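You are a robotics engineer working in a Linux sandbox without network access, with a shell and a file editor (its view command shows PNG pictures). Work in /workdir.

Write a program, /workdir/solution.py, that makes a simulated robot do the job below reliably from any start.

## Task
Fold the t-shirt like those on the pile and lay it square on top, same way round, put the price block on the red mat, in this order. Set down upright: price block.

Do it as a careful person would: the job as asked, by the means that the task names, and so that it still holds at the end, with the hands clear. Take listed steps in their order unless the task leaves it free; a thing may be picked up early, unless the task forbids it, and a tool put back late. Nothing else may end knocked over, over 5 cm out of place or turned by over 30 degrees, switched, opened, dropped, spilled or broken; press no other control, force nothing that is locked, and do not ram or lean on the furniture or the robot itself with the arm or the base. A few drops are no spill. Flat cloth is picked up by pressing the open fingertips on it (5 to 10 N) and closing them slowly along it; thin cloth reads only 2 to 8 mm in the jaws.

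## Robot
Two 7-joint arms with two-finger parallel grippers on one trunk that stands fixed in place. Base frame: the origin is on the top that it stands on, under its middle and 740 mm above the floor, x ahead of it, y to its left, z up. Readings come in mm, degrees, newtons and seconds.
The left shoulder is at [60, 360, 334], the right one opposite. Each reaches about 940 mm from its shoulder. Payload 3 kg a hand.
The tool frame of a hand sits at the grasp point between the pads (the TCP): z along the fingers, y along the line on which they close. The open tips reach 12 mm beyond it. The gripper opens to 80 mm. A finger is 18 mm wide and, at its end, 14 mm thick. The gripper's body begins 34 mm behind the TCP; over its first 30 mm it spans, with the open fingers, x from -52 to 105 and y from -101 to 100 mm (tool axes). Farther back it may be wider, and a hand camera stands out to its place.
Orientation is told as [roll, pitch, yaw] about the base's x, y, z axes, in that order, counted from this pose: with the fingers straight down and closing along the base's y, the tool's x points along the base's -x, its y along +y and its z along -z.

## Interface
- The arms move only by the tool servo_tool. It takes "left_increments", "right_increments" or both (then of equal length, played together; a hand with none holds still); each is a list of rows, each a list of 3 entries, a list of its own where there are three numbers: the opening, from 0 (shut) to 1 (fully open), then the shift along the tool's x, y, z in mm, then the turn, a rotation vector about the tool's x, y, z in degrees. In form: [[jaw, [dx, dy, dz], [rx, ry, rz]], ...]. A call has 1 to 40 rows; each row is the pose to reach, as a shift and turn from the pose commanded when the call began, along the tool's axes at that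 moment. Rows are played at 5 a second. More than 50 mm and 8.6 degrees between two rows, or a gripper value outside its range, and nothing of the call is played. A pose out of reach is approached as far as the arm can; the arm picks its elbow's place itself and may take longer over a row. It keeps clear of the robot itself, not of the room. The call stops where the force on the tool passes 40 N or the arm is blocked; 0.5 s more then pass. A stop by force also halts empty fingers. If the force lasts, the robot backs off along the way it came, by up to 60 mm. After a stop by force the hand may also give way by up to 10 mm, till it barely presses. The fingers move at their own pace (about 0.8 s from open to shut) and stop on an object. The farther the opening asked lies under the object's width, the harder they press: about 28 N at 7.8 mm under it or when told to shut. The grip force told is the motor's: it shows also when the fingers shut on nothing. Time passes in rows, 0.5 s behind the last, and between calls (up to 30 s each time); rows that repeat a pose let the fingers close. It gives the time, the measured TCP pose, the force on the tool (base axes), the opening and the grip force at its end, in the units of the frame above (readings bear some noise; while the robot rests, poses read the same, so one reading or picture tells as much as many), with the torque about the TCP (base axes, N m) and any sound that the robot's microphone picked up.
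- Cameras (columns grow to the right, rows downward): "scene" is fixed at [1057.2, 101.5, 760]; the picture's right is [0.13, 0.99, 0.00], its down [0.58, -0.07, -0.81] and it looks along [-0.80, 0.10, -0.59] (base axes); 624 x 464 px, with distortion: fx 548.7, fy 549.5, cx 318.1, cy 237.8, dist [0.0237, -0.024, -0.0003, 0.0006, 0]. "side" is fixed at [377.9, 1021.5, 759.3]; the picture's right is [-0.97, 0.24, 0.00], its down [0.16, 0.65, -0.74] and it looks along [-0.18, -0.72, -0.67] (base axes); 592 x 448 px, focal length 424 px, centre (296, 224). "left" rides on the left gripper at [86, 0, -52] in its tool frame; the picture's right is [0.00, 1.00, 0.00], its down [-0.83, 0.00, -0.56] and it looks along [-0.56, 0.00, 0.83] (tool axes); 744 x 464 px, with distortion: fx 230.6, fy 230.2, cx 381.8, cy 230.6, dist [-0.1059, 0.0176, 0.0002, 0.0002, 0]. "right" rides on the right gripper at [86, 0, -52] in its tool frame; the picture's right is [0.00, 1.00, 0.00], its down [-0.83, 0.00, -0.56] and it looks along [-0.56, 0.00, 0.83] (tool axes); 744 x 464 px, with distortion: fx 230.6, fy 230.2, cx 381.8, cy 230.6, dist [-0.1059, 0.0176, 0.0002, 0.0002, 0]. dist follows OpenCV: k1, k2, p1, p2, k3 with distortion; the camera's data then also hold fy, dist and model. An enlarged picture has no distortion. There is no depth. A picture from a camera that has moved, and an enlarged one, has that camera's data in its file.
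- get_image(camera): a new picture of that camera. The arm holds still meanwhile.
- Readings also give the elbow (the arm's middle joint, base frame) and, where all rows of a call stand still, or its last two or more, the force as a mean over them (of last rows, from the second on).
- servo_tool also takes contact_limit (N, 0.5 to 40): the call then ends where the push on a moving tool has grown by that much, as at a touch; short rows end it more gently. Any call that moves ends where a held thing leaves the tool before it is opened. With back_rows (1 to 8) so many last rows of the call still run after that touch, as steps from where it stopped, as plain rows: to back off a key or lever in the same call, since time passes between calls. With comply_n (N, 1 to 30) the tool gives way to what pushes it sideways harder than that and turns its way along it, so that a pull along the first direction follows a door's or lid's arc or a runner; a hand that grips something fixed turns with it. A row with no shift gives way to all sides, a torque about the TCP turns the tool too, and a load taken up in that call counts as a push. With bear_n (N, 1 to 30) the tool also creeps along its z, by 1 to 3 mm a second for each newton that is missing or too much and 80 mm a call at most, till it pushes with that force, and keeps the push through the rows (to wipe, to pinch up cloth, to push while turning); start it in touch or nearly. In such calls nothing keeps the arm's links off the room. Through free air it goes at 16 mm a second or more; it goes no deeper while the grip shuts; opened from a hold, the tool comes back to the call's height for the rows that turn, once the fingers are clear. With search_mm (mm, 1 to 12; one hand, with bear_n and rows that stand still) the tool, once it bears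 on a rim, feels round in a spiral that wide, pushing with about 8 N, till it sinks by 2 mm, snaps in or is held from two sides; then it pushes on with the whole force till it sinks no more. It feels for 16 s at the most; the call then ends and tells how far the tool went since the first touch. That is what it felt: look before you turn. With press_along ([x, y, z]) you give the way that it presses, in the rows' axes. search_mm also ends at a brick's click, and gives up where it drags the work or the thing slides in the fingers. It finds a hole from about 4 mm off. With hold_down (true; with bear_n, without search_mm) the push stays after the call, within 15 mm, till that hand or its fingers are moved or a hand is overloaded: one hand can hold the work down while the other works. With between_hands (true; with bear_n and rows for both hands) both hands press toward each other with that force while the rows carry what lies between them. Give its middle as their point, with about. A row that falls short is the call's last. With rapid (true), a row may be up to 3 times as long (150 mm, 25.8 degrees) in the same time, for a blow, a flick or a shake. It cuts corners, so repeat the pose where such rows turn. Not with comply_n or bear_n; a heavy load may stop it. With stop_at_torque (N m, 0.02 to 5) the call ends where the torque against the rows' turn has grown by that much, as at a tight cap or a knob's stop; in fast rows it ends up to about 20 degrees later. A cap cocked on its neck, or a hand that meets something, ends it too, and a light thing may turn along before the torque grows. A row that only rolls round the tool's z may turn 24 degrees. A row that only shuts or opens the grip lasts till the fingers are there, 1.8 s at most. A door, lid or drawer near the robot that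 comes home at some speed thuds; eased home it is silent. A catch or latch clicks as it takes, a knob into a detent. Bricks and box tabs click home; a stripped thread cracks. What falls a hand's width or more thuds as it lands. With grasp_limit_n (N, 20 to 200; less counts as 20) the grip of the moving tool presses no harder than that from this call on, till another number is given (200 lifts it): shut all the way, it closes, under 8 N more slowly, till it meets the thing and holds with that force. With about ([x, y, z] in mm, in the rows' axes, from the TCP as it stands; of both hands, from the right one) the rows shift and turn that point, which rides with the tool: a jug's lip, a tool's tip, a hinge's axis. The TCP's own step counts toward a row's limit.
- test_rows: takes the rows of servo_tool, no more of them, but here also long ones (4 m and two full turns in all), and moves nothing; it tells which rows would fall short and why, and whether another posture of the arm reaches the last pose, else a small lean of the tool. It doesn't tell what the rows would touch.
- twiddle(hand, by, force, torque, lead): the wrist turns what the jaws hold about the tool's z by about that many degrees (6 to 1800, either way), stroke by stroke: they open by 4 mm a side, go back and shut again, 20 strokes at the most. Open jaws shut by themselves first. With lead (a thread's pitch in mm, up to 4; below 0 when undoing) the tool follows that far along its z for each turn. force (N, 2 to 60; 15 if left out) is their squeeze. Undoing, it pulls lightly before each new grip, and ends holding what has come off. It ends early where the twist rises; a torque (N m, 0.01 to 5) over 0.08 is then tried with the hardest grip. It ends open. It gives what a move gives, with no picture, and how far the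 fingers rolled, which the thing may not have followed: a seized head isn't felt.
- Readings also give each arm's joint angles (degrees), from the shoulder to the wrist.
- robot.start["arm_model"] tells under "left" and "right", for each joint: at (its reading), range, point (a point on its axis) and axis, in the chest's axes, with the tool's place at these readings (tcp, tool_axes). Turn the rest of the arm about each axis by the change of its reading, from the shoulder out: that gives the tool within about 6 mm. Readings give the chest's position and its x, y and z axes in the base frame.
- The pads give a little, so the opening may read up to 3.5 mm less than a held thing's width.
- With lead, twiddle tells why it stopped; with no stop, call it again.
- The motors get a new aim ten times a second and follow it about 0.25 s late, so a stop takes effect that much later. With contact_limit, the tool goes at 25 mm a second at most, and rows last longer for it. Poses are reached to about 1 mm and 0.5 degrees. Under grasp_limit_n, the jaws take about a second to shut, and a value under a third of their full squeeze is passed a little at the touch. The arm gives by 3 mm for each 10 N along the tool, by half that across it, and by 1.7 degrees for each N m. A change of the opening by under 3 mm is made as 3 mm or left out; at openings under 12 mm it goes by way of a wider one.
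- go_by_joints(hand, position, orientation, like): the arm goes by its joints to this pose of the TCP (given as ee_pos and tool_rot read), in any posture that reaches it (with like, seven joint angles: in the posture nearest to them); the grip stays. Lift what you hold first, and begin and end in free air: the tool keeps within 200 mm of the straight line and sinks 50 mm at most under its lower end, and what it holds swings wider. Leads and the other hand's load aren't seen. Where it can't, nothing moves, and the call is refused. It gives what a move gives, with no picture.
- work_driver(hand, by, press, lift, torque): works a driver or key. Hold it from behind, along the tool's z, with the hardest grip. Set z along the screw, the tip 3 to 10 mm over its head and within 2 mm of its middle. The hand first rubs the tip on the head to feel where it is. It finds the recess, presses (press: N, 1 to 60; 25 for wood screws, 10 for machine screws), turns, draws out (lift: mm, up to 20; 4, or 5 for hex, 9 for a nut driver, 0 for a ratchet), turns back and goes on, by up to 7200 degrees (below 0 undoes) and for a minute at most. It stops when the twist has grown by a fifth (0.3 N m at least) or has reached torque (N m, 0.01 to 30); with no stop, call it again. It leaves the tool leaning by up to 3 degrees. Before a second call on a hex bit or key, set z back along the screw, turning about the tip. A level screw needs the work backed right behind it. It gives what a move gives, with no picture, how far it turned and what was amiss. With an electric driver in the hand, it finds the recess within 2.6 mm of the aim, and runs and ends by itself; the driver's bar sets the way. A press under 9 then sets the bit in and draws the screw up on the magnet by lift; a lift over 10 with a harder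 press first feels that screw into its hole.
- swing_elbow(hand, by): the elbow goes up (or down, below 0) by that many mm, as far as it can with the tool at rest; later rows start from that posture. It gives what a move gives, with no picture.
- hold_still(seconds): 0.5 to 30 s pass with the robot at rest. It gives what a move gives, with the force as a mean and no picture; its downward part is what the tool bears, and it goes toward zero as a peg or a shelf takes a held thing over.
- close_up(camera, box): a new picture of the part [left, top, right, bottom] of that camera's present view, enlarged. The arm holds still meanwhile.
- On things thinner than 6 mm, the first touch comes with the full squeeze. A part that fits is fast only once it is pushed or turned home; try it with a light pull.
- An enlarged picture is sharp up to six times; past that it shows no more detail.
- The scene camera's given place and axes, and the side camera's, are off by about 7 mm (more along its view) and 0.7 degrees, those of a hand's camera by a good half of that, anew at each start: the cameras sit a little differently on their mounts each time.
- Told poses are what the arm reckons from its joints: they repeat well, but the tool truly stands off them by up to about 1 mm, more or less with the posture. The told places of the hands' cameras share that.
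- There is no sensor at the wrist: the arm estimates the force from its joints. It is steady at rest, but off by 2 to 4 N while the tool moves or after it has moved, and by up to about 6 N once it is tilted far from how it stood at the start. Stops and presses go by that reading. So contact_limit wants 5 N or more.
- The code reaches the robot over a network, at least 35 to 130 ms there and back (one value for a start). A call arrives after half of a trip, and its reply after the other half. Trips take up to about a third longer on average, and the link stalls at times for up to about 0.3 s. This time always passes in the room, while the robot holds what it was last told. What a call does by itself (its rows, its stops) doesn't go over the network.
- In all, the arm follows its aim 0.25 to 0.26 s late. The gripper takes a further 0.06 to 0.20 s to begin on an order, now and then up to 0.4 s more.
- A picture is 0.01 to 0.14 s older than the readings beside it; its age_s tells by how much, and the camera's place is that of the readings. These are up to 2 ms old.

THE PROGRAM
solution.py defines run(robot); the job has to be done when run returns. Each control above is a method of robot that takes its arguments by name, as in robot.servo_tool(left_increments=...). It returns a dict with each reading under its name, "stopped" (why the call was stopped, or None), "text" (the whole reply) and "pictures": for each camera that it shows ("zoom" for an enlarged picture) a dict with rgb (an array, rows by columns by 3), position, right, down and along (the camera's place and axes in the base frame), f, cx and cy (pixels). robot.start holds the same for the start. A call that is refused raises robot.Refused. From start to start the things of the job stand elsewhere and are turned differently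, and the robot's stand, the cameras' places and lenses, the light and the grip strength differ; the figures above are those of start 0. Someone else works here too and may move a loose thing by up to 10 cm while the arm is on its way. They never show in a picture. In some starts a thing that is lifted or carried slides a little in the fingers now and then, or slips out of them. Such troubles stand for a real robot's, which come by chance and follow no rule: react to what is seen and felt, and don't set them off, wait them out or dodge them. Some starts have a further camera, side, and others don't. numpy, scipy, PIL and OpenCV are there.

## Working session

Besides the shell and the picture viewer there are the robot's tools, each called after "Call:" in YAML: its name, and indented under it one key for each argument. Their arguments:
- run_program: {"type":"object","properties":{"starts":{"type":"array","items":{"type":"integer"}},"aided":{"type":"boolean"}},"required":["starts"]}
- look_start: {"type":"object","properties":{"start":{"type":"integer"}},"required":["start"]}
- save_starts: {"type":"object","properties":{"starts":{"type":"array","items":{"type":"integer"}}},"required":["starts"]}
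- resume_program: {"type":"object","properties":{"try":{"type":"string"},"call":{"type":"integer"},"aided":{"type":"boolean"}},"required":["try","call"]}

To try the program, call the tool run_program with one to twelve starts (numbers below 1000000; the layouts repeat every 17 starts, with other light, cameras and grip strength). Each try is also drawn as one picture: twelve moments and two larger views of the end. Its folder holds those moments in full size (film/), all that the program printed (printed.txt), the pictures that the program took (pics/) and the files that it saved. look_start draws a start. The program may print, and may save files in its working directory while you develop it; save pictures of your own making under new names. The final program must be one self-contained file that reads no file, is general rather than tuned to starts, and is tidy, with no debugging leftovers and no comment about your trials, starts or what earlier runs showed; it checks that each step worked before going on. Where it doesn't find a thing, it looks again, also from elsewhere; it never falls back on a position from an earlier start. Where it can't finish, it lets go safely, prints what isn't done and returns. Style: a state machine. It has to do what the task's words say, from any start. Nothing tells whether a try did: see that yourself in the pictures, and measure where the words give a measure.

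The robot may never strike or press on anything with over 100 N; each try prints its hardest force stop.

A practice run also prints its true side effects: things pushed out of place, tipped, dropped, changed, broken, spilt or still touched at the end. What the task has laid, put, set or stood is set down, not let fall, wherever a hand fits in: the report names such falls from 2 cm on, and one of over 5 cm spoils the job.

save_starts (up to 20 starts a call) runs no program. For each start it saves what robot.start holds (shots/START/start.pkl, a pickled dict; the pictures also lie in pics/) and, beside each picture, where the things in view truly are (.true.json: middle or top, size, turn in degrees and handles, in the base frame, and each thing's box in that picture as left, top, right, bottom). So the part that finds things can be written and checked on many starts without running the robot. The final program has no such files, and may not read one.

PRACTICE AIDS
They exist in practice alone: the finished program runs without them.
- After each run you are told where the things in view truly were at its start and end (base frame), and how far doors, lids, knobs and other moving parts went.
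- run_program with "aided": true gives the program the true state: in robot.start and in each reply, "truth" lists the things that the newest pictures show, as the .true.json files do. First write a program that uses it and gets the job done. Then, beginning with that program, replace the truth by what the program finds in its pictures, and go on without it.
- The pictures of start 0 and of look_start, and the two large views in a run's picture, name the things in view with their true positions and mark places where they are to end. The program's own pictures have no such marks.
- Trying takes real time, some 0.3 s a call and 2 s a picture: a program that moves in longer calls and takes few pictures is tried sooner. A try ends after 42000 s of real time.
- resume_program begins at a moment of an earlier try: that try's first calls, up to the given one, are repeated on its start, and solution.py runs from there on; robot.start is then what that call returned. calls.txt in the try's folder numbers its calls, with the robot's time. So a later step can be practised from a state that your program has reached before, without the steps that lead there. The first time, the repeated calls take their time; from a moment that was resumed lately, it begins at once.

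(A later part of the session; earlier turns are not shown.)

```bash
cd /workdir && ls && wc -l src/* && ls runs | tail -15 && cat src/50_job.py
```

```text
dev
mk.sh
pics
runs
shots
solution.py
src
start0
   85 src/00_head.py
  151 src/10_arm.py
  285 src/20_body.py
  114 src/30_picture.py
  251 src/40_find.py
   61 src/45_slab.py
  485 src/50_job.py
  346 src/60_pile.py
 1778 total
035_start47
035_start48
035_start50
036_start26
036_start51
036_start52
036_start53
036_start54
036_start55
036_start56
036_start57
036_start58
036_start59
036_start60
036_start61
# ---------------------------------------------------------------------------- the job

class Job:
    """The state machine. Each state is a method that does one step, checks it and names the next state."""

    PINCH_FORCE = 7.0
    CREASE = {"left": 93.0, "right": 83.0}

    def __init__(self, robot):
        self.body = Body(robot)
        self.grey, self.misalignment = {}, {}
        self.edge = self.pile = self.home = self.mat = self.tray = None
        self.shirt_place, self.block_place = np.array([280.0, 0.0]), None
        self.holder, self.swaps, self.span = None, 0, 0.0
        self.regrips = self.layings = 0
        self.layout = self.packet = None
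        self.tries, self.repeats = collections.Counter(), 0
        self.undone = ["fold the t-shirt", "lay it square on the pile", "put the price block on the red mat"]

    # ------------------------------------------------------------------------ looking

    def picture(self, camera):
        picture = Picture(self.body.call("get_image", camera=camera)["pictures"][camera], self.grey.get(camera))
        picture.position -= self.misalignment.get(camera, np.zeros(2)) @ picture.frame[:2]
        self.grey[camera] = picture.grey
        return picture

    def look_down(self, xy, height=490.0, yaws=(0, 45, -45, 90, -90)):
        """A picture from a hand's camera that looks straight down on a place."""
        if self.holder == "right":
            xy = np.maximum(xy, [-np.inf, -220.0])
        hand = "left" if xy[1] > -230 else "right"
        options = [[Way(at(xy + 42 * direction(yaw), height - 91), tool(yaw, 34))] for yaw in yaws]
        self.body.begin(self.body.plan({hand: options}, {hand: [0.4 * abs(yaw) for yaw in yaws]}))
        if self.body.jaw[hand] < 1:
            self.body.move({hand: [Way(jaw=1.0, rows=2)]})
        return self.picture(hand)

    def search(self, name, finder, near=None, height=490.0):
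        """Looks for a thing where it was last seen, then all along the table."""
        places = [np.array([300.0, y]) for y in (620, 0, -400, 330)]
        for place in ([] if near is None else [near]) + places:
            found = finder(self.look_down(place, height if place is near else 490.0))
            if found is not None and np.linalg.norm(self.within_view(found.centre) - place) > 0.3 * height:
                found = finder(self.look_down(self.within_view(found.centre), height))
            if found is not None:
                return found
        raise Setback("the %s was not found" % name)

    @staticmethod
    def within_view(xy):
        return np.array([max(xy[0], 170.0), xy[1]])

    def see_shirt(self, z=4.0, on_tray=False):
        slabs = [self.pile] + ([] if on_tray or self.tray is None else [self.tray])
        shirt = self.search("shirt", lambda picture: find_shirt(picture, self.edge, slabs, z), self.shirt_place)
        self.shirt_place = np.array([np.clip(shirt.centre[0], 260, 400), shirt.centre[1]])
        return shirt

    def see_slab(self, near, base):
        return self.search("pile's top shirt", lambda picture: find_slab(picture, self.edge, base, near),
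                           self.within_view(near + [50, 0]))

    # ------------------------------------------------------------------------ gripping

    def shut(self, hands, slowly=False, **options):
        """Shuts the grippers and checks that each has something in it."""
        for _ in range(4):
            ways = {hand: [Way(jaw=self.body.jaw[hand] / 2 * slowly), Way(jaw=0, rows=1 if slowly else 2)] for hand in hands}
            if self.body.move(ways, may_stop=True, **options) and min(map(self.body.grip, hands)) > 2.5:
                break
        if not all(map(self.body.holds, hands)):
            raise Missed("the fingers shut on nothing")

    def pinch(self, plan, opening=0.4, lift=14):
        """Begins a plan whose second waypoint lies just above flat cloth, and pinches the cloth up there."""
        body = self.body
        body.begin(plan)
        body.move({hand: [Way(ways[1].position + 20 * UP, jaw=opening), Way(ways[1].position, step=20)]
                   for hand, ways in plan.ways.items()})
        body.move({hand: [Way(ways[1].position + 7.5 * body.axes(hand)[:, 2], step=1.5)] for hand, ways in plan.ways.items()},
                  may_stop=True, contact_limit=10)
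        body.move({hand: [Way(rows=5)] for hand in plan.ways}, may_stop=True, bear_n=self.PINCH_FORCE)
        self.shut(list(plan.ways), slowly=True, bear_n=self.PINCH_FORCE)
        self.carry({hand: [Way(body.position(hand) + lift * UP, step=14)] for hand in plan.ways}, Missed)

    def carry(self, ways, failure=Setback, **options):
        """Moves hands that hold something, and checks that those that stay shut still hold it."""
        self.body.move(ways, **options)
        if any(self.body.jaw[hand] == 0 and not self.body.holds(hand) for hand in ways):
            raise failure("it slipped out of the fingers")

    def let_go(self):
        """Lowers what the hands hold, opens them and draws them back."""
        body = self.body
        holding = [hand for hand in HANDS if body.holds(hand)]
        high = {hand: [Way([np.clip(body.position(hand)[0], 290, self.edge - 70), body.position(hand)[1], 170], step=30)]
                for hand in holding if body.position(hand)[2] > 190}
        if high:
            body.move(high, may_stop=True)
        if holding:
            body.move({hand: [Way(at(body.position(hand), min(body.position(hand)[2], 18 if body.gap(hand) > 20 else 45)))]
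                       for hand in holding}, may_stop=True, contact_limit=9)
        busy = [hand for hand in HANDS if body.jaw[hand] == 0 or body.position(hand)[2] < 130]
        if busy:
            body.move({hand: [Way(jaw=max(body.jaw[hand], body.gap(hand) / 80 + 0.3) if body.gap(hand) < 56 else 1.0, rows=3)]
                       for hand in busy}, may_stop=True)
            back = {hand: body.position(hand) - 50 * body.axes(hand)[:, 2] for hand in busy}
            body.move({hand: [Way(p, step=20), Way(at(p, max(p[2], 150)))] for hand, p in back.items()}, may_stop=True)
        self.holder = None

    # ------------------------------------------------------------------------ states: getting to know the table

    def survey(self):
        self.look_down(np.array([300.0, -400.0]))
        self.look_down(np.array([300.0, 330.0]))
        self.edge = self.body.room.front_edge = self.measure_front_edge()
        self.align_camera()
        self.pile = self.home = self.search("pile", lambda picture: find_slab(picture, self.edge, 2 * Slab.THICKNESS))
        return self.clear_front if self.home.is_in_the_middle() else self.lift_heap

    def measure_front_edge(self):
        for y in (0.0, 300.0, -200.0):
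            seen = find_front_edge(self.look_down(np.array([610.0, y]), 260))
            if seen is not None:
                return self.feel_front_edge(seen, 250.0)
        raise Setback("the table's front edge was not found")

    def feel_front_edge(self, seen, y):
        """Touches the table's rim with the side of the shut fingers."""
        start = np.array([seen + 9 + 16, y, FINGERTIP - 14])
        self.body.room.front_edge = seen
        self.body.begin(self.body.plan({"left": [[Way(start + [10, 0, 90], tool(0))]]}))
        self.body.move({"left": [Way(jaw=0), Way(start, step=25), Way(rows=2)]})
        touched = not self.body.move({"left": [Way(start - [30, 0, 0], step=1.6)]}, may_stop=True, contact_limit=7)
        felt = self.body.position("left")[0] - 9
        print("edge seen", seen, "felt", felt, touched)
        self.body.move({"left": [Way(start), Way(start + [0, 0, 90], jaw=1.0)]})
        return felt if touched and abs(felt - seen) < 13 else seen

    def align_camera(self):
        """Finds the mat, and from two views of it half a turn apart, how the left camera sits on its mount."""
        def finder(picture):
            return find_mat(picture, self.edge)

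        self.mat = self.search("red mat", finder)
        pictures = [self.look_down(self.mat.centre, yaws=[yaw]) for yaw in (90, -90)]
        first, second = map(finder, pictures)
        if first and second:
            turned = pictures[0].frame[:2, :2] - pictures[1].frame[:2, :2]
            self.misalignment["left"] = np.linalg.solve(turned.T, first.centre - second.centre)
            self.mat.centre = (first.centre + second.centre) / 2

    # ------------------------------------------------------------------------ states: from the heap to a flat shirt

    @staticmethod
    def hanging_place(hand):
        return np.array([350.0, 140.0 * SIDE[hand], 690.0])

    @staticmethod
    def pinches(shirt, tip):
        """The ways to pinch the shirt just inside a point of its outline, as (waypoints, yaw, cost)."""
        inward = inward_from(shirt, tip)
        for twist, pitch in itertools.product(range(-180, 180, 30), (0, 15, -15, 28, -28)):
            axes = tool(heading(inward) + twist, pitch)
            hover = at(tip + 25 * inward, 2) - (FINGERTIP + 9 + 0.2 * abs(pitch)) * axes[:, 2]
            yield ([Way(hover + 60 * UP, axes), Way(hover)], heading(inward) + twist,
                   0.35 * abs(wrap(twist, 180)) + 0.5 * abs(pitch))

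    def far_corner(self, shirt, bearing):
        outline = shirt.outline[shirt.outline[:, 0] < self.edge - 12]
        return outline[np.argmax(outline @ direction(bearing))]

    def lift(self, hand, shirt, tip, swaps):
        """Takes the shirt by one point and lets it hang from there."""
        goal, options, costs = self.hanging_place(hand), [], []
        for ways, yaw, cost in self.pinches(shirt, tip):
            options.append(ways + [Way(at(tip + 0.3 * (goal[:2] - tip), 200)), Way(goal, tool(yaw))])
            costs.append(cost)
        plan = self.body.plan({hand: options}, {hand: costs})
        self.pinch(plan, 0.5)
        self.holder, self.swaps, self.regrips = hand, swaps, 0
        self.layout = self.packet = None
        self.carry(plan.part(2))
        return self.make_room() or self.take_tip

    def make_room(self):
        """The state that clears the middle of the table, if anything lies there."""
        if self.tray is not None and self.tray.is_in_the_middle():
            return self.fetch_tray if self.home.is_in_the_middle() else self.return_tray
        return self.shove_pile_aside if self.pile.is_in_the_middle() else None

    def lift_heap(self):
        heap = self.see_shirt(10.0)
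        return self.lift("right", heap, find_lobe(heap), 0)

    def start_over(self):
        """Takes up a shirt that lies wrong by a shoulder or sleeve, with the right and the left hand in turn."""
        shirt = self.see_shirt(8.0)
        hand = "right" if self.make_room() else HANDS[self.tries[self.start_over] % 2]
        folded, printed = self.layout is not None, shirt.sun is not None
        wrong_way_up = printed and not folded and shirt.area > 0.75 * SHIRT_WIDTH * SHIRT_LENGTH
        bearing = SIDE[hand] * (-65 if wrong_way_up else 145 if folded and printed else 65)
        swaps = 2 if folded else int(hand == "left" and not wrong_way_up)
        return self.lift(hand, shirt, self.far_corner(shirt, bearing), swaps)

    def take_sleeves(self, shirt, corners):
        """Takes a shirt that lies on its diagonal by the free sleeve and by the far corner across from it."""
        free = HANDS[np.argmin([corner[0] for corner in corners])]
        tips = {free: corners[HANDS.index(free)], OTHER[free]: self.far_corner(shirt, -65 * SIDE[free])}
        apart = tips["left"] - tips["right"]
        self.span, swing = np.clip(np.linalg.norm(apart) - 20, 300, 375), 90 - heading(apart)
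        options, costs = {}, {}
        for hand, side in SIDE.items():
            goal, options[hand], costs[hand] = np.array([340, side * self.span / 2]), [], []
            for (ways, yaw, cost), share in itertools.product(self.pinches(shirt, tips[hand]), (1, 0)):
                options[hand].append(ways + [Way(at((ways[1].position[:2] + goal) / 2, 220)),
                                             Way(at(goal, 440), tool(yaw + share * swing))])
                costs[hand].append(cost + 5 * (1 - share))
        plan = self.body.plan(options, costs)
        self.pinch(plan, 0.5)
        self.holder, self.regrips = OTHER[free], self.regrips + 1
        self.carry(plan.part(2))
        return self.spread_hem

    def see_tips(self, hand, level, again=False):
        """Looks up at the hanging shirt from three places at height `level` with the free hand's camera."""
        side, holder = SIDE[hand], self.body.position(self.holder)
        ways = [Way(at(holder[:2] + [x, side * y], level), tool(-side * (90 + a), -75), 1.0)
                for x, y, a in ((215, 140, 35), (120, 215, 18), (0, 240, 0))]
        if again and self.body.position(hand)[0] < ways[1].position[0]:
            ways.reverse()
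        plan = self.body.plan({hand: [ways]}, placed=[hand] if again else [])
        if not again:
            self.body.begin(plan)
        pictures = []
        for way in ways:
            if np.linalg.norm(way.position - self.body.position(hand)) > 10 or self.body.jaw[hand] < 1:
                self.body.move({hand: [way]})
            pictures.append(self.picture(hand))
        tips = find_hanging_tips(pictures, holder)
        if not tips:
            raise Setback("the hanging shirt was not seen")
        return tips

    def spin(self, hand, angle):
        """Turns a hanging shirt about the vertical, whichever way round the wrist allows."""
        axes, angles = self.body.here(hand).axes, (angle, angle - 360 * np.sign(angle))
        options = [[Way(axes=turn(UP, a * k / 8) @ axes) for k in range(1, 9)] for a in angles]
        plan = self.body.plan({hand: options}, {hand: [0.05 * abs(a) for a in angles]}, placed=[hand])
        steps = int(abs(angles[plan.option[hand]]) / 20) + 1
        self.body.spin_by(hand, angles[plan.option[hand]], steps)

    def choose_tip(self, tips, axis):
        """Of the lowest tips, the sleeve: it hangs nearer the middle than the hem's corner, which curls out round it."""
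        low = tips[:1] if self.swaps or self.repeats else [tip for tip in tips if tip[2] < tips[0][2] + 30]
        outward = unit(np.mean(low, 0)[:2] - axis)
        return min(low, key=lambda tip: (tip[:2] - axis) @ (outward - SIDE[self.holder] * leftward(outward)))

    @staticmethod
    def free_side(tip, tips, axis):
        """The heading from which a tip can be reached past the others."""
        away = sum((unit((tip - other)[:2]) for other in tips if other is not tip), np.zeros(2))
        return heading(unit(away) + unit(tip[:2] - axis))

    def take_tip(self):
        """The free hand takes one of the hanging shirt's low tips; after a miss, from below and by more cloth."""
        if self.repeats > 3:
            raise Setback("no tip of the hanging shirt could be taken")
        hand, holder = OTHER[self.holder], self.body.position(self.holder)
        side, axis, level = SIDE[hand], holder[:2], holder[2] - 420
        tips = self.see_tips(hand, level)
        if tips[0][2] < level - 10:
            level = max(tips[0][2] - 50, 160.0)
            tips = self.see_tips(hand, level, again=True)
        tip = self.choose_tip(tips, axis)
        free_side = self.free_side(tip, tips, axis)
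        if abs(wrap(free_side - 75 * side)) > 30 and np.linalg.norm(tip[:2] - axis) + 40 * len(tips) > 80:
            self.spin(self.holder, wrap(75 * side - free_side))
            tips = self.see_tips(hand, level, again=True)
            tip = self.choose_tip(tips, axis)
            free_side = self.free_side(tip, tips, axis)
        self.span = min(holder[2] - tip[2] - 60, 430.0)
        bearings, options = side * np.array([45, 60, 75, 90, 105]), []
        for bearing in bearings:
            axes = tool(bearing + 180, -80)
            goal = tip + 14 * UP + self.repeats * (7 * UP + 7 * axes[:, 2])
            below = goal - 45 * (self.repeats % 2) * UP
            options.append([Way(below - 110 * axes[:, 2], axes, 1.0 if self.repeats else 0.8), Way(below, step=25), Way(goal, step=20)])
        plan = self.body.plan({hand: options}, {hand: 0.4 * np.abs(wrap(bearings - free_side))}, placed=[hand])
        self.body.move(plan.ways)
        try:
            self.shut([hand])
        except Missed:
            self.body.move({hand: [Way(jaw=0.8, rows=2), plan.ways[hand][0]]})
            return self.take_tip
        return self.spread_hem

    def hang_at(self, place):
        axes, twists = self.body.here(self.holder).axes, (0, 40, -40, 80, -80)
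        options = [[Way(place, tool(heading(axes[:, 1]) - 90 + twist))] for twist in twists]
        self.carry(self.body.plan({self.holder: options}, {self.holder: 0.1 * np.abs(twists)}, placed=[self.holder]).ways)

    def hang_from(self, hand):
        """The other hand lets go, and this one lifts the shirt to where it hangs free."""
        free, self.holder = OTHER[hand], hand
        self.body.move({free: [Way(jaw=1.0, rows=3), Way(self.body.position(free) + [0, 70 * SIDE[free], 40])]})
        self.hang_at(self.hanging_place(hand))
        return self.take_tip

    def spread_hem(self):
        """Holds the shirt out between the hands and drags it down so that its lower edge lies free."""
        near, far = 195.0, self.edge - 55
        shift, options, costs = 20 * SIDE[OTHER[self.holder]], {}, {}
        for hand, side in SIDE.items():
            upright = tool(heading(self.body.here(hand).axes[:, 1]) - 90)
            options[hand], costs[hand] = [], []
            for twist, tilt in itertools.product((0, -40, 40, -80, 80), (30, 45, 60)):
                def axes(share):
                    return turn([0, 1, 0], share * tilt) @ turn(UP, twist) @ upright
                y, lift = side * self.span / 2 + shift, 0 if hand == self.holder else 24
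                options[hand].append([
                    Way([340, y, 440 + lift], axes(0.4)), Way([near, y, 385 + lift], axes(1), step=35),
                    Way([near, y, 330 + lift], step=25), Way([near + 85, y, 250 + lift], step=25),
                    Way([near + 170, y, 168 + lift], axes(0.5), step=25), Way([far, y, 115], axes(0.3), step=25),
                    Way([far - 8, 0.92 * y, 55], axes(0.2), step=25), Way(jaw=0.6, rows=2), Way([far + 12, 0.92 * y, 170])])
                costs[hand].append(0.15 * abs(twist) + 0.1 * tilt)
        plan = self.body.plan(options, costs, placed=HANDS)
        self.body.move(plan.part(0, 1))
        holding = [hand for hand in HANDS if self.body.holds(hand)]
        if len(holding) < 2:
            if not holding:
                raise Setback("the shirt slipped out of the fingers")
            return self.hang_from(holding[0])
        self.watch()
        if self.swaps:
            self.swaps -= 1
            return self.hang_from(OTHER[self.holder])
        self.carry(plan.part(1))
        self.holder, self.shirt_place, self.layings = None, np.array([300.0, 0.0]), 0
        return self.lay_flat

    def lay_flat(self):
        """Lifts the shirt by its hem corners and draws it over the front edge, toward the robot."""
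        shirt = self.see_shirt()
        near = NearEdge(shirt)
        corners = near.corners
        print("hem", corners, near.is_hem, near.is_shoulder, shirt.area, shirt.sun and shirt.sun.area)
        if near.is_shoulder and self.regrips < 2 and not self.layings:
            return self.take_sleeves(shirt, corners)
        if not near.is_hem:
            raise Setback("the hem does not lie free")
        across = unit(corners[0] - corners[1])
        inward, yaw = -leftward(across), heading(across) - 90
        edge, options, costs = self.edge, {}, {}
        for (hand, side), corner in zip(SIDE.items(), corners):
            spot, y, end = corner - 22 * side * across + 22 * inward, 134 * side, edge - 338
            options[hand], costs[hand] = [], []
            for (twist, swing), last in itertools.product(((0, 0), (0, 12), (20, 15), (35, 22), (35, 30)), (15, 25, 35)):
                axes = jaws_along_x(side, 0, side * swing, yaw + side * twist)
                hover = at(spot, 2) - (FINGERTIP + 8 + 0.2 * swing) * axes[:, 2]
                options[hand].append([
                    Way(hover + 43 * UP, axes), Way(hover),
                    Way([max(spot[0] + 60, edge - 140), (y + spot[1]) / 2, 170]),
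                    Way([edge - 80, y, 330], jaws_along_x(side)), Way([edge - 30, y, 470]), Way([edge + 60, y, 450]),
                    Way([edge + 60, y, 250]), Way([edge + 10, y, 80]),
                    Way([edge - 100, y, 45], jaws_along_x(side, last), step=35), Way([end, y, 22 + 0.4 * last], step=30),
                    Way(jaw=0.4, rows=3), Way([end + 10, y, 62], jaws_along_x(side, 40)), Way([end + 140, y, 130])])
                costs[hand].append(0.7 * swing + 0.1 * twist + 0.2 * last)
        plan = self.body.plan(options, costs)
        self.pinch(plan)
        self.carry(plan.part(2, 6))
        self.carry(plan.part(6))
        self.shirt_place, self.layings = np.array([edge - 130, 0.0]), self.layings + 1
        return self.measure_shirt

    # ------------------------------------------------------------------------ states: folding

    def measure_shirt(self):
        shirt = self.see_shirt()
        layout = Layout(shirt)
        print("flat", layout.hem, heading(layout.along), layout.widths.min(), layout.widths.max(), layout.length)
        if shirt.sun is not None:
            raise Setback("the shirt lies with its print up")
        sleeves = [max(layout.reach(side, along) for along in range(270, 380, 10)) for side in (1, -1)]
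        print("sleeves", *sleeves)
        on_table = self.edge - layout.hem[0]
        if layout.widths.min() < SHIRT_WIDTH - 40 or not 330 < on_table < layout.length - 8 or min(sleeves) < 176:
            if self.layings > 1 or min(sleeves) < 176:
                raise Setback("the shirt does not lie flat")
            return self.lay_flat
        self.layout = layout
        return self.fold_left_side

    def fold_left_side(self):
        self.fold_side("left")
        return self.fold_right_side

    def fold_right_side(self):
        self.fold_side("right")
        return self.fold_in_half

    def sleeve_spot(self, side):
        layout = self.layout
        stations = np.arange(280.0, min(335.0, self.edge - 40 - layout.hem[0]), 4.0)
        reach = ndimage.minimum_filter1d([layout.reach(side, along) for along in stations], 5)
        best = np.argmax(reach - 0.15 * np.abs(stations - 315))
        return stations[best], reach[best] - 16 - 5 * self.repeats

    def fold_side(self, own):
        """Two hands, one at the hem and one at the sleeve, turn a side over toward the middle."""
        layout, side, crease = self.layout, SIDE[own], self.CREASE[own]
        near = max(22.0, 105 - layout.hem[0]) + 10 * (self.repeats % 3)
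        spots = {OTHER[own]: (near, layout.reach(side, near) - 14 - 3 * (self.repeats % 3)), own: self.sleeve_spot(side)}
        options, costs = {}, {}
        for hand, (along, out) in spots.items():
            radius, options[hand], costs[hand] = out - crease, [], []
            for yaw, pitch, lean in itertools.product((0, 180), (0, -12, 12, -22, 22), (20, 0)):
                axes, spot = tool(heading(layout.along) + yaw, pitch), layout.point(along, side * out)
                ways = [Way(at(spot, 70), axes), Way(at(spot, 22))]
                for angle in range(30, 181, 30):
                    x, z = direction(angle)
                    leaning = turn(at(layout.along, 0), side * lean * max(-x, 0)) @ axes
                    tip = at(layout.point(along, side * (crease + radius * x)), 6 + 0.85 * radius * z + (8 + lean / 3) * (angle > 140))
                    ways.append(Way(tip - FINGERTIP * leaning[:, 2], leaning, step=20))
                end = ways[-1].position - at(15 * side * layout.across, 0)
                ways += [Way(jaw=0.4, rows=3), Way(end + 10 * UP, step=12), Way(end + at(10 * layout.along, 50), axes),
                         Way(end + at(90 * layout.along, 90))]
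                options[hand].append(ways)
                costs[hand].append(0.3 * abs(pitch) - 0.5 * lean)
        plan = self.body.plan(options, costs)
        self.pinch(plan)
        self.carry(plan.part(2))

    def fold_in_half(self):
        """Takes the shoulders where they overhang the front edge and folds them back onto the hem."""
        strip = Layout(self.see_shirt(8.0))
        print("strip", strip.hem, heading(strip.along), strip.length, *[np.array([strip.reach(s, a) for a in range(10, 400, 35)]) for s in (1, -1)])
        if max(strip.reach(side, along) for side in (1, -1) for along in range(0, 400, 10)) > FOLDED_WIDTH / 2 + 12:
            raise Setback("a side of the shirt is not turned in")
        edge, yaw = self.edge, heading(strip.along)
        self.peek(strip)
        crease, options, costs = edge + 12, {}, {}
        for hand, side in SIDE.items():
            out = side * np.clip(strip.reach(side, edge - 5 - strip.hem[0]) - 7 - 8 * self.repeats, 48, 68)
            gripped = (edge - strip.point(0, out)[0]) / strip.along[0]
            radius = np.clip(gripped - 198, 186, 200)
            start = strip.point(gripped, out)
            shift = out * strip.across[0]
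            options[hand], costs[hand] = [], []
            for last, swing in itertools.product((-25, -12, 0, 12), (0, 8, 16)):
                def way(x, z, tilt, **more):
                    axes = jaws_along_x(side, tilt, -side * swing, yaw)
                    return Way(at(start + (x - edge) * strip.along, z) - FINGERTIP * axes[:, 2], axes, **more)
                ways = [way(edge + 45, 30, 62), way(edge + 2, 4, 62, step=15), way(edge + 40, 32, 50, step=20)]
                ways.insert(0, Way(ways[0].position + [10, 50 * side, 60], ways[0].axes, 1.0))
                for angle, tilt, share in ((28, 35, 1.0), (55, 30, 0.96), (80, 25, 0.92), (105, 15, 0.88), (130, 10, 0.86)):
                    x, z = share * radius * direction(angle)
                    ways.append(way(crease + shift + x, 10 + z, min(tilt, last + 25) if angle > 100 else tilt, step=30))
                end_x = crease + shift - (radius - 32)
                ways += [way(end_x + 18, 75, last, step=25), way(end_x, 32, last, step=15), Way(jaw=0.5, rows=3),
                         way(end_x - 22, 42, last, step=10), way(end_x - 22, 100, last), way(end_x + 50, 160, last)]
                options[hand].append(ways)
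                costs[hand].append(0.3 * (last + 25) + 0.6 * swing)
        plan = self.body.plan(options, costs)
        self.body.begin(plan)
        self.body.move(plan.part(0, 3))
        self.shut(HANDS)
        self.carry(plan.part(3, 7))
        self.watch()
        self.carry(plan.part(7, 11))
        self.carry(plan.part(11))
        self.shirt_place = np.array([edge - 80, strip.point(400)[1]])
        return self.check_packet

    def check_packet(self):
        packet = self.packet = Packet(self.see_shirt(12.0))
        print("packet", packet.centre, packet.angle, packet.length, packet.width, packet.sides, "full", 100 * packet.fullness, "sun", packet.sun, "F", packet.sun_to_fold)
        if not packet.is_neat(2 * self.tries[self.start_over] + 6 * (self.tray is not None)):
            raise Setback("the shirt is not folded neatly")
        self.undone = self.undone[-2:]
        if self.tray is None:
            return self.clear_front
        return self.load_tray if self.tray.is_in_the_middle() else self.fetch_tray
```

```bash
cd /workdir && cat src/60_pile.py
```

```text
    # ------------------------------------------------------------------------ states: onto the pile

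    SLID_OUT, OVERHANG, BARE, ASIDE = 42.0, 44.0, 42.0, 460.0

    def see_sun(self, place, z):
        suns = Overhead(self.look_down(self.within_view(place)), z, self.edge).red_patches()[0]
        sun = min(suns, key=lambda sun: np.linalg.norm(sun.centre - place), default=None)
        if sun is None or np.linalg.norm(sun.centre - place) > 80:
            raise Setback("the print does not show where it should")
        return sun.centre

    def clear_front(self):
        """Sets the price block aside if it stands where the hand has to reach under the pile's top shirt."""
        self.pile = self.see_slab(self.pile.centre, self.pile.base)
        block = self.see_block()

        def in_the_way(xy, margin):
            along, across = self.pile.local(xy)
            return along < 390 and abs(across) < 80 + margin or self.home.is_in_the_middle() and xy[1] < self.ASIDE + 140 + margin

        if not in_the_way(block.centre, 0):
            return self.slide_tray_out
        spots = [np.array([self.edge - 50, y]) for y in block.centre[1] + np.arange(-300, 701, 10) if y < TABLE_SIDES[1] - 90]
        spots = [spot for spot in spots if not in_the_way(spot, 20) and np.linalg.norm(spot - self.mat.centre) > 100]
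        self.move_block(block, min(spots, key=lambda spot: np.linalg.norm(spot - block.centre)), 0.0)
        return self.clear_front

    def slide_tray_out(self):
        """Pushes the pile's top shirt forward from behind, so that a finger can get under its fold."""
        pile = self.pile
        tray = self.see_slab(pile.centre, pile.base)
        short = self.SLID_OUT - pile.local(tray.centre)[0]
        if short < 8:
            return self.fetch_tray
        options, costs = [], []
        for offset, swing, tilt, side in itertools.product((0, 25, 50, 70), (0, 12, 24), (0, -10, 10), (-1, 1)):
            axes = jaws_along_x(side, tilt, -swing, tray.angle)
            contact = tray.point(-Slab.LENGTH / 2 - 4, offset)
            push = (tray.centre - contact) / (Slab.LENGTH / 2 + 4)

            def way(forward, z, **more):
                return Way(at(contact - 14 * tray.along + forward * push, tray.base + z) - FINGERTIP * axes[:, 2], axes, **more)
            options.append([way(-16, 68), way(-16, 9, step=20), way(short, 9, step=8), way(short - 8, 9), way(short - 8, 78)])
            costs.append(0.2 * (offset + swing + abs(tilt)))
        plan = self.body.plan({"left": options}, {"left": costs})
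        self.body.begin(plan)
        self.body.move({"left": [Way(jaw=0, rows=3)]})
        self.body.move(plan.ways)
        return self.slide_tray_out

    def ferry(self, source, target, depth, height):
        """Carries the tray, held by its fold, between the pile and the table's front edge."""
        hooking, releasing = (45, 15) if source.base else (15, 12), (40, 16) if target.base else (25, 10)
        options = []
        for side in (1, -1):
            ways = source.hook(side, depth, *hooking)
            for slab, out, step in ((source, False, 12), (source, True, 22), (target, True, 22), (target, False, 22)):
                over = Slab([max(slab.centre[0], 295), slab.centre[1]], slab.angle / 2, 0) if out else slab
                ways.append(over.way(side, 0, 4, Slab.THICKNESS, depth, 0, height - over.base, step=step))
            options.append(ways + target.release(side, depth, *releasing))
        plan = self.body.plan({"left": options})
        self.body.begin(plan)
        self.body.move(plan.part(0, 5))
        try:
            self.shut(["left"])
            if abs(self.body.gap("left") - Slab.THICKNESS + 8) > 4:
                raise Missed("the fingers do not hold the tray alone")
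        except Missed:
            self.body.move({"left": [Way(jaw=1.0, rows=4)] + plan.ways["left"][3::-1]})
            raise
        self.carry(plan.part(5, 6))
        self.carry(plan.part(6, 9))
        self.carry(plan.part(9, 11))
        self.body.move(plan.part(11))

    def fetch_tray(self):
        """Lays the pile's top shirt at the front edge: beside the folded one, or well aside while there is none."""
        last = self.tray or self.pile
        tray = self.see_slab(last.centre, last.base)
        if self.tray is None and self.pile.local(tray.centre)[0] < self.SLID_OUT - 12:
            return self.slide_tray_out
        y = self.ASIDE if self.packet is None else self.packet.centre[1] + 235
        desk = Slab([self.edge + self.OVERHANG - Slab.LENGTH / 2, y], 0, 0)
        self.ferry(tray, desk, 28, 150)
        self.tray = desk
        if self.packet is not None:
            return self.check_packet
        return self.lift_heap if self.holder is None else self.take_tip

    def load_tray(self):
        """Lifts the folded shirt by both ends of its fold and lays it on the tray, collar first."""
        packet = self.packet
        tray = self.tray = self.see_slab(self.tray.centre, 0)
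        options, costs = {}, {}
        for hand, side in SIDE.items():
            across = packet.sides.mean() + 70 * side
            end = (self.edge + 2 - packet.point(0, across)[0]) / packet.along[0]
            gripped = packet.length / 2 - end
            hanging = max(packet.length, packet.sun_to_fold + 120) - gripped
            if gripped < 8:
                raise Setback("the fold does not overhang the front edge")
            grip, goal = packet.point(end, across), tray.point(Slab.LENGTH / 2 - self.BARE - gripped, 70 * side)
            options[hand], costs[hand] = [], []
            for first, tilt, second, last in itertools.product((0, 12), (15, 30, 45), (0, 15, 30), (35, 45)):
                def way(xy, z, tilt, yaw, swing, **more):
                    axes = jaws_along_x(side, tilt, -side * swing, yaw)
                    return Way(at(xy, z) - FINGERTIP * axes[:, 2], axes, **more)

                def taking(forward, z, tilt, **more):
                    return way(grip + forward * packet.along, z, tilt, packet.angle, first, **more)

                def laying(forward, z, tilt, **more):
                    return way(goal + forward * tray.along, Slab.THICKNESS + z, tilt, tray.angle, second, **more)
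                ready = taking(43, 34, 62)
                options[hand].append([
                    Way(ready.position + [10, 50 * side, 60], ready.axes, 1.0),
                    ready, taking(0, 8, 62, step=15), taking(-5, 50, 45, step=20),
                    taking(-50, 150, 20, step=25), taking(-110, hanging + 70, 5, step=25),
                    laying(-hanging - 25, hanging + 48, tilt, step=30), laying(-hanging - 19, hanging + 14, tilt, step=15),
                    laying(21 - hanging, hanging - 18, max(tilt, 20), step=15),
                    laying(-0.53 * hanging, 0.63 * hanging, max(tilt, 30), step=20), laying(-40, 60, last, step=20),
                    laying(0, 19, last, step=15), laying(0, 28, last, jaw=0.35, rows=3), laying(gripped + 22, 28, last, step=12),
                    laying(gripped + 30, 130, 30)])
                costs[hand].append(0.5 * first + 0.3 * (tilt + second + 45 - last))
        plan = self.body.plan(options, costs)
        self.body.begin(plan)
        self.body.move(plan.part(0, 3))
        self.shut(HANDS)
        self.carry(plan.part(3, 7))
        self.carry(plan.part(7, 12))
        self.carry(plan.part(12))
        print("on tray", self.shirt_offset(tray))
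        self.watch()
        return self.shove_pile_home if self.home.is_in_the_middle() else self.return_tray

    def shirt_offset(self, slab):
        """How far the folded shirt that lies on a pressed one is from being flush with its fold and its sides."""
        packet = self.packet
        sun = slab.local(self.see_sun(slab.centre, slab.base + Slab.THICKNESS + 20))
        return sun + [packet.sun_to_fold - Slab.LENGTH / 2, packet.sides.mean() - packet.sun[1]]

    def return_tray(self):
        """Takes the tray back to the pile, with the folded shirt on it."""
        target = Slab(self.pile.point(self.SLID_OUT - 10), self.pile.angle, self.pile.base)
        self.ferry(self.tray, target, max(28 - 4 * self.repeats, 18), 160)
        self.tray = None
        return self.push_tray_home

    def push_tray_home(self):
        """Pushes the tray back till it is flush with the shirts under it."""
        pile, options, costs = self.pile, [], []
        for yaw, lean in itertools.product((0, 180), (30, 40, 20)):
            axes = tool(pile.angle + yaw, lean * np.cos(np.radians(yaw)))

            def way(forward, z, **more):
                return Way(at(pile.point(Slab.LENGTH / 2 + forward), pile.base + z) - FINGERTIP * axes[:, 2], axes, **more)
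            options.append([way(90, 80, jaw=1.0), way(90, 11), way(4, 11, step=8), way(35, 13), way(50, 100)])
            costs.append(0.4 * abs(lean - 30))
        plan = self.body.plan({"left": options}, {"left": costs})
        self.body.begin(plan)
        self.body.move(plan.ways)
        return self.square_shirt if self.holder is None else self.take_tip

    def square_shirt(self):
        """Draws the folded shirt by the middle of its fold till its edges lie over those of the pile."""
        pile, top = self.pile, 3 * Slab.THICKNESS
        offset = self.shirt_offset(pile)
        print("offset", offset)
        self.watch()
        if offset[0] > -5 and abs(offset[1]) < 10 or offset[0] > 10 or self.repeats > 4:
            if -20 < offset[0] < 32 and abs(offset[1]) < 20:
                self.undone.remove("lay it square on the pile")
            return self.put_block
        rolled = 0.4 * np.clip(-offset[0] - 45, 0, 30)
        opening, forward = ((26, 0), (40, 4), (52, 8), (40, -8), (64, 0))[self.repeats if offset[0] < -25 else 0]
        fold = pile.point(Slab.LENGTH / 2 + offset[0] - 8 + rolled + forward, offset[1])
        goal = pile.point(Slab.LENGTH / 2 - 3 + forward)
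        options, costs = [], []
        for side, swing, tilt in itertools.product((1, -1), (0, -10, 10, -20, 20, -30), (0, 8)):
            axes = jaws_along_x(side, tilt, swing, pile.angle)

            def way(xy, z, **more):
                return Way(at(xy, top + z) - FINGERTIP * axes[:, 2], axes, **more)
            hover = way(fold, 8).position - 12 * axes[:, 2]
            options.append([Way(hover + 55 * UP, axes), Way(hover), way(goal, 10 + 0.1 * abs(swing), step=6), Way(jaw=0.3, rows=3),
                            way(goal, 80, step=20)])
            costs.append(1.6 * abs(swing) + 1.5 * tilt)
        plan = self.body.plan({"left": options}, {"left": costs})
        self.pinch(plan, opening / 80, 7)
        self.carry(plan.part(2))
        return self.square_shirt

    # ------------------------------------------------------------------------ states: a pile in the middle of the table

    def see_rest_of_pile(self):
        rest = self.see_slab(self.pile.centre, Slab.THICKNESS)
        self.pile = Slab(rest.centre, rest.angle, self.home.base)

    def shove(self, goal):
        """Pushes what is left of the pile toward a pose with two open fingers, as far as one hand reaches."""
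        body, (side, path) = self.body, self.pile.shoved_to(goal)
        behind = 8 + (FOLDED_WIDTH if side % 180 else Slab.LENGTH) / 2

        def way(slab, gap, offset=0, flip=0):
            ahead = direction(slab.angle + side)
            xy = slab.centre - (behind + gap) * ahead + offset * leftward(ahead)
            return Way(at(xy, 19), tool(slab.angle + side + flip), step=20 if gap > 0 else 10)

        choices = list(itertools.product((0, 14, -14), (0, 180)))
        for count, hand in itertools.product(range(len(path), 1, -2), [hand for hand in HANDS if hand != self.holder]):
            options = [[way(path[0], 12, *choice)] + [way(slab, -5, *choice) for slab in path[:count]] for choice in choices]
            options = [[Way(ways[0].position + [35, 0, 80], ways[0].axes)] + ways for ways in options]
            with contextlib.suppress(NoRoom):
                plan = body.plan({hand: options}, {hand: [abs(offset) + flip / 18 for offset, flip in choices]})
                if plan.clearance > 0:
                    break
        else:
            return False
        body.begin(plan)
        body.move({hand: [Way(jaw=1.0, rows=3)]})
        body.move(plan.ways, may_stop=True)
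        self.pile = min(path, key=lambda slab: np.linalg.norm(way(slab, -5).position - body.position(hand)))
        clear = body.position(hand) - at(15 * direction(self.pile.angle + side), 0)
        body.move({hand: [Way(clear), Way(clear + [30, 0, 90])]})
        return True

    def shove_pile_aside(self):
        """Pushes the pile to the right, while the right hand holds the t-shirt out of the way."""
        if not self.repeats:
            self.hang_at(np.array([400.0, -570.0, 640.0]))
        self.see_rest_of_pile()
        if not self.pile.is_in_the_middle():
            self.body.rest("left")
            self.hang_at(self.hanging_place("right"))
            return self.take_tip
        if not self.shove(Slab([self.edge - 100, -430], 0, 0)):
            raise NoRoom("the pile cannot be pushed aside")
        return self.shove_pile_aside

    def shove_pile_home(self):
        self.see_rest_of_pile()
        away = np.linalg.norm(self.pile.centre - self.home.centre)
        if away > 20 + 2 * self.repeats and self.shove(self.home):
            return self.shove_pile_home
        if away > 45:
            self.undone.append("put the pile back where it stood")
        return self.return_tray

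    # ------------------------------------------------------------------------ states: the price block

    def see_block(self):
        def finder(picture):
            return find_block(picture, self.edge)
        near = np.array([self.edge - 110, self.pile.centre[1] + 80]) if self.block_place is None else self.block_place
        block = self.search("price block", finder, self.search("price block", finder, near).centre, 290.0)
        self.block_place = block.centre
        return block

    def move_block(self, block, goal, level):
        """Carries the price block low over the table and sets it down on a surface at height `level`."""
        grip, options, costs, widths = 17.0, [], [], []
        for offset, pitch, spin, bow in itertools.product((0, 90, 180, 270), (0, 20, -20), range(-90, 91, 30), (0, 50)):
            width = BLOCK_SIZE[0] if offset % 180 else BLOCK_SIZE[1]
            yaw, middle = block.angle + offset, (block.centre + goal) / 2 + [bow, 0]
            options.append([Way(at(block.centre, 140), tool(yaw, max(pitch, 0)), 1.0), Way(at(block.centre, 105), tool(yaw, pitch)),
                            Way(at(block.centre, 58), jaw=min((width + 32) / 80, 1.0)), Way(at(block.centre, grip)),
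                            Way(at(block.centre, grip + 17), step=10), Way(at(middle, grip + 17), tool(yaw + spin / 2, pitch), step=25),
                            Way(at(goal, grip + 17), tool(yaw + spin, pitch), step=25), Way(at(goal, grip + level - 3)),
                            Way(at(goal, 140))])
            costs.append(0.2 * (width + abs(pitch) + abs(wrap(block.angle + spin, 90))) + 0.05 * (abs(spin) + bow))
            widths.append(width)
        self.body.room.pile, self.body.room.pile_top = self.pile, 3 * Slab.THICKNESS + (38 if level else 0)
        try:
            plan = self.body.plan({"left": options}, {"left": costs})
            self.body.begin(plan)
        finally:
            self.body.room.pile = None
        width = widths[plan.option["left"]]
        again = find_block(self.picture("left"), self.edge)
        print("block", block.centre, block.angle, block.length, block.width, "again", again and (again.centre, again.angle))
        if self.repeats < 2 and (again is None or np.linalg.norm(again.centre - block.centre) > 11):
            raise Missed("the price block is no longer where it was seen")
        self.body.move(plan.part(1, 3))
        self.body.move(plan.part(3, 4), contact_limit=8)
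        self.shut(["left"])
        if abs(self.body.gap("left") - width) > 6:
            raise Missed("the price block sits askew in the fingers")
        self.block_place = goal
        self.carry(plan.part(4, 7), contact_limit=9)
        self.body.move(plan.part(7, 8), may_stop=True, contact_limit=7)
        self.body.move({"left": [Way(jaw=min((width + 18) / 80, 1.0), rows=4), Way(at(goal, 140), step=25)]})

    def put_block(self):
        block = self.see_block()
        if np.abs(self.mat.local(block.centre)).max() < 10:
            self.undone.remove("put the price block on the red mat")
            return None
        self.move_block(block, self.mat.centre, MAT_SIZE[2])
        return self.put_block

    # ------------------------------------------------------------------------ the machine

    MOST_REPEATS, MOST_RESTARTS, MOST_TRIES = 5, 6, 30

    def after(self, state, setback):
        """The state that follows a setback, once the hands are empty and clear."""
        print("SETBACK", state.__name__, setback)
        self.watch()
        with contextlib.suppress(Setback):
            self.let_go()
        cloth = (self.lift_heap, self.start_over, self.take_tip, self.spread_hem, self.lay_flat, self.measure_shirt,
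                 self.fold_left_side, self.fold_right_side, self.fold_in_half, self.check_packet)
        if state == self.load_tray:
            return self.check_packet if self.tries[state] % 3 else self.start_over
        risky = cloth + (self.fetch_tray, self.return_tray)
        if state == self.shove_pile_aside:
            return self.start_over if self.tries[self.start_over] < self.MOST_RESTARTS else None
        if self.repeats < self.MOST_REPEATS and (isinstance(setback, Missed) or state not in risky):
            return state
        if state in cloth and self.tries[self.start_over] < self.MOST_RESTARTS:
            return self.start_over
        return None

    def run(self):
        state = self.survey
        while state is not None and self.tries[state] < self.MOST_TRIES:
            print("STATE", state.__name__, "call", self.body.robot.n)
            self.tries[state] += 1
            try:
                following = state()
            except (Setback, ValueError, IndexError) as setback:  # the latter two: an outline that cannot be measured
                self.explain(setback)
                following = self.after(state, setback)
            state, self.repeats = following, self.repeats + 1 if following == state else 0
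        with contextlib.suppress(Setback):
            self.let_go()
        print("UNDONE", self.undone)

    def explain(self, setback):
        pass

    def watch(self):
        pass

    def peek(self, strip):
        pass
```

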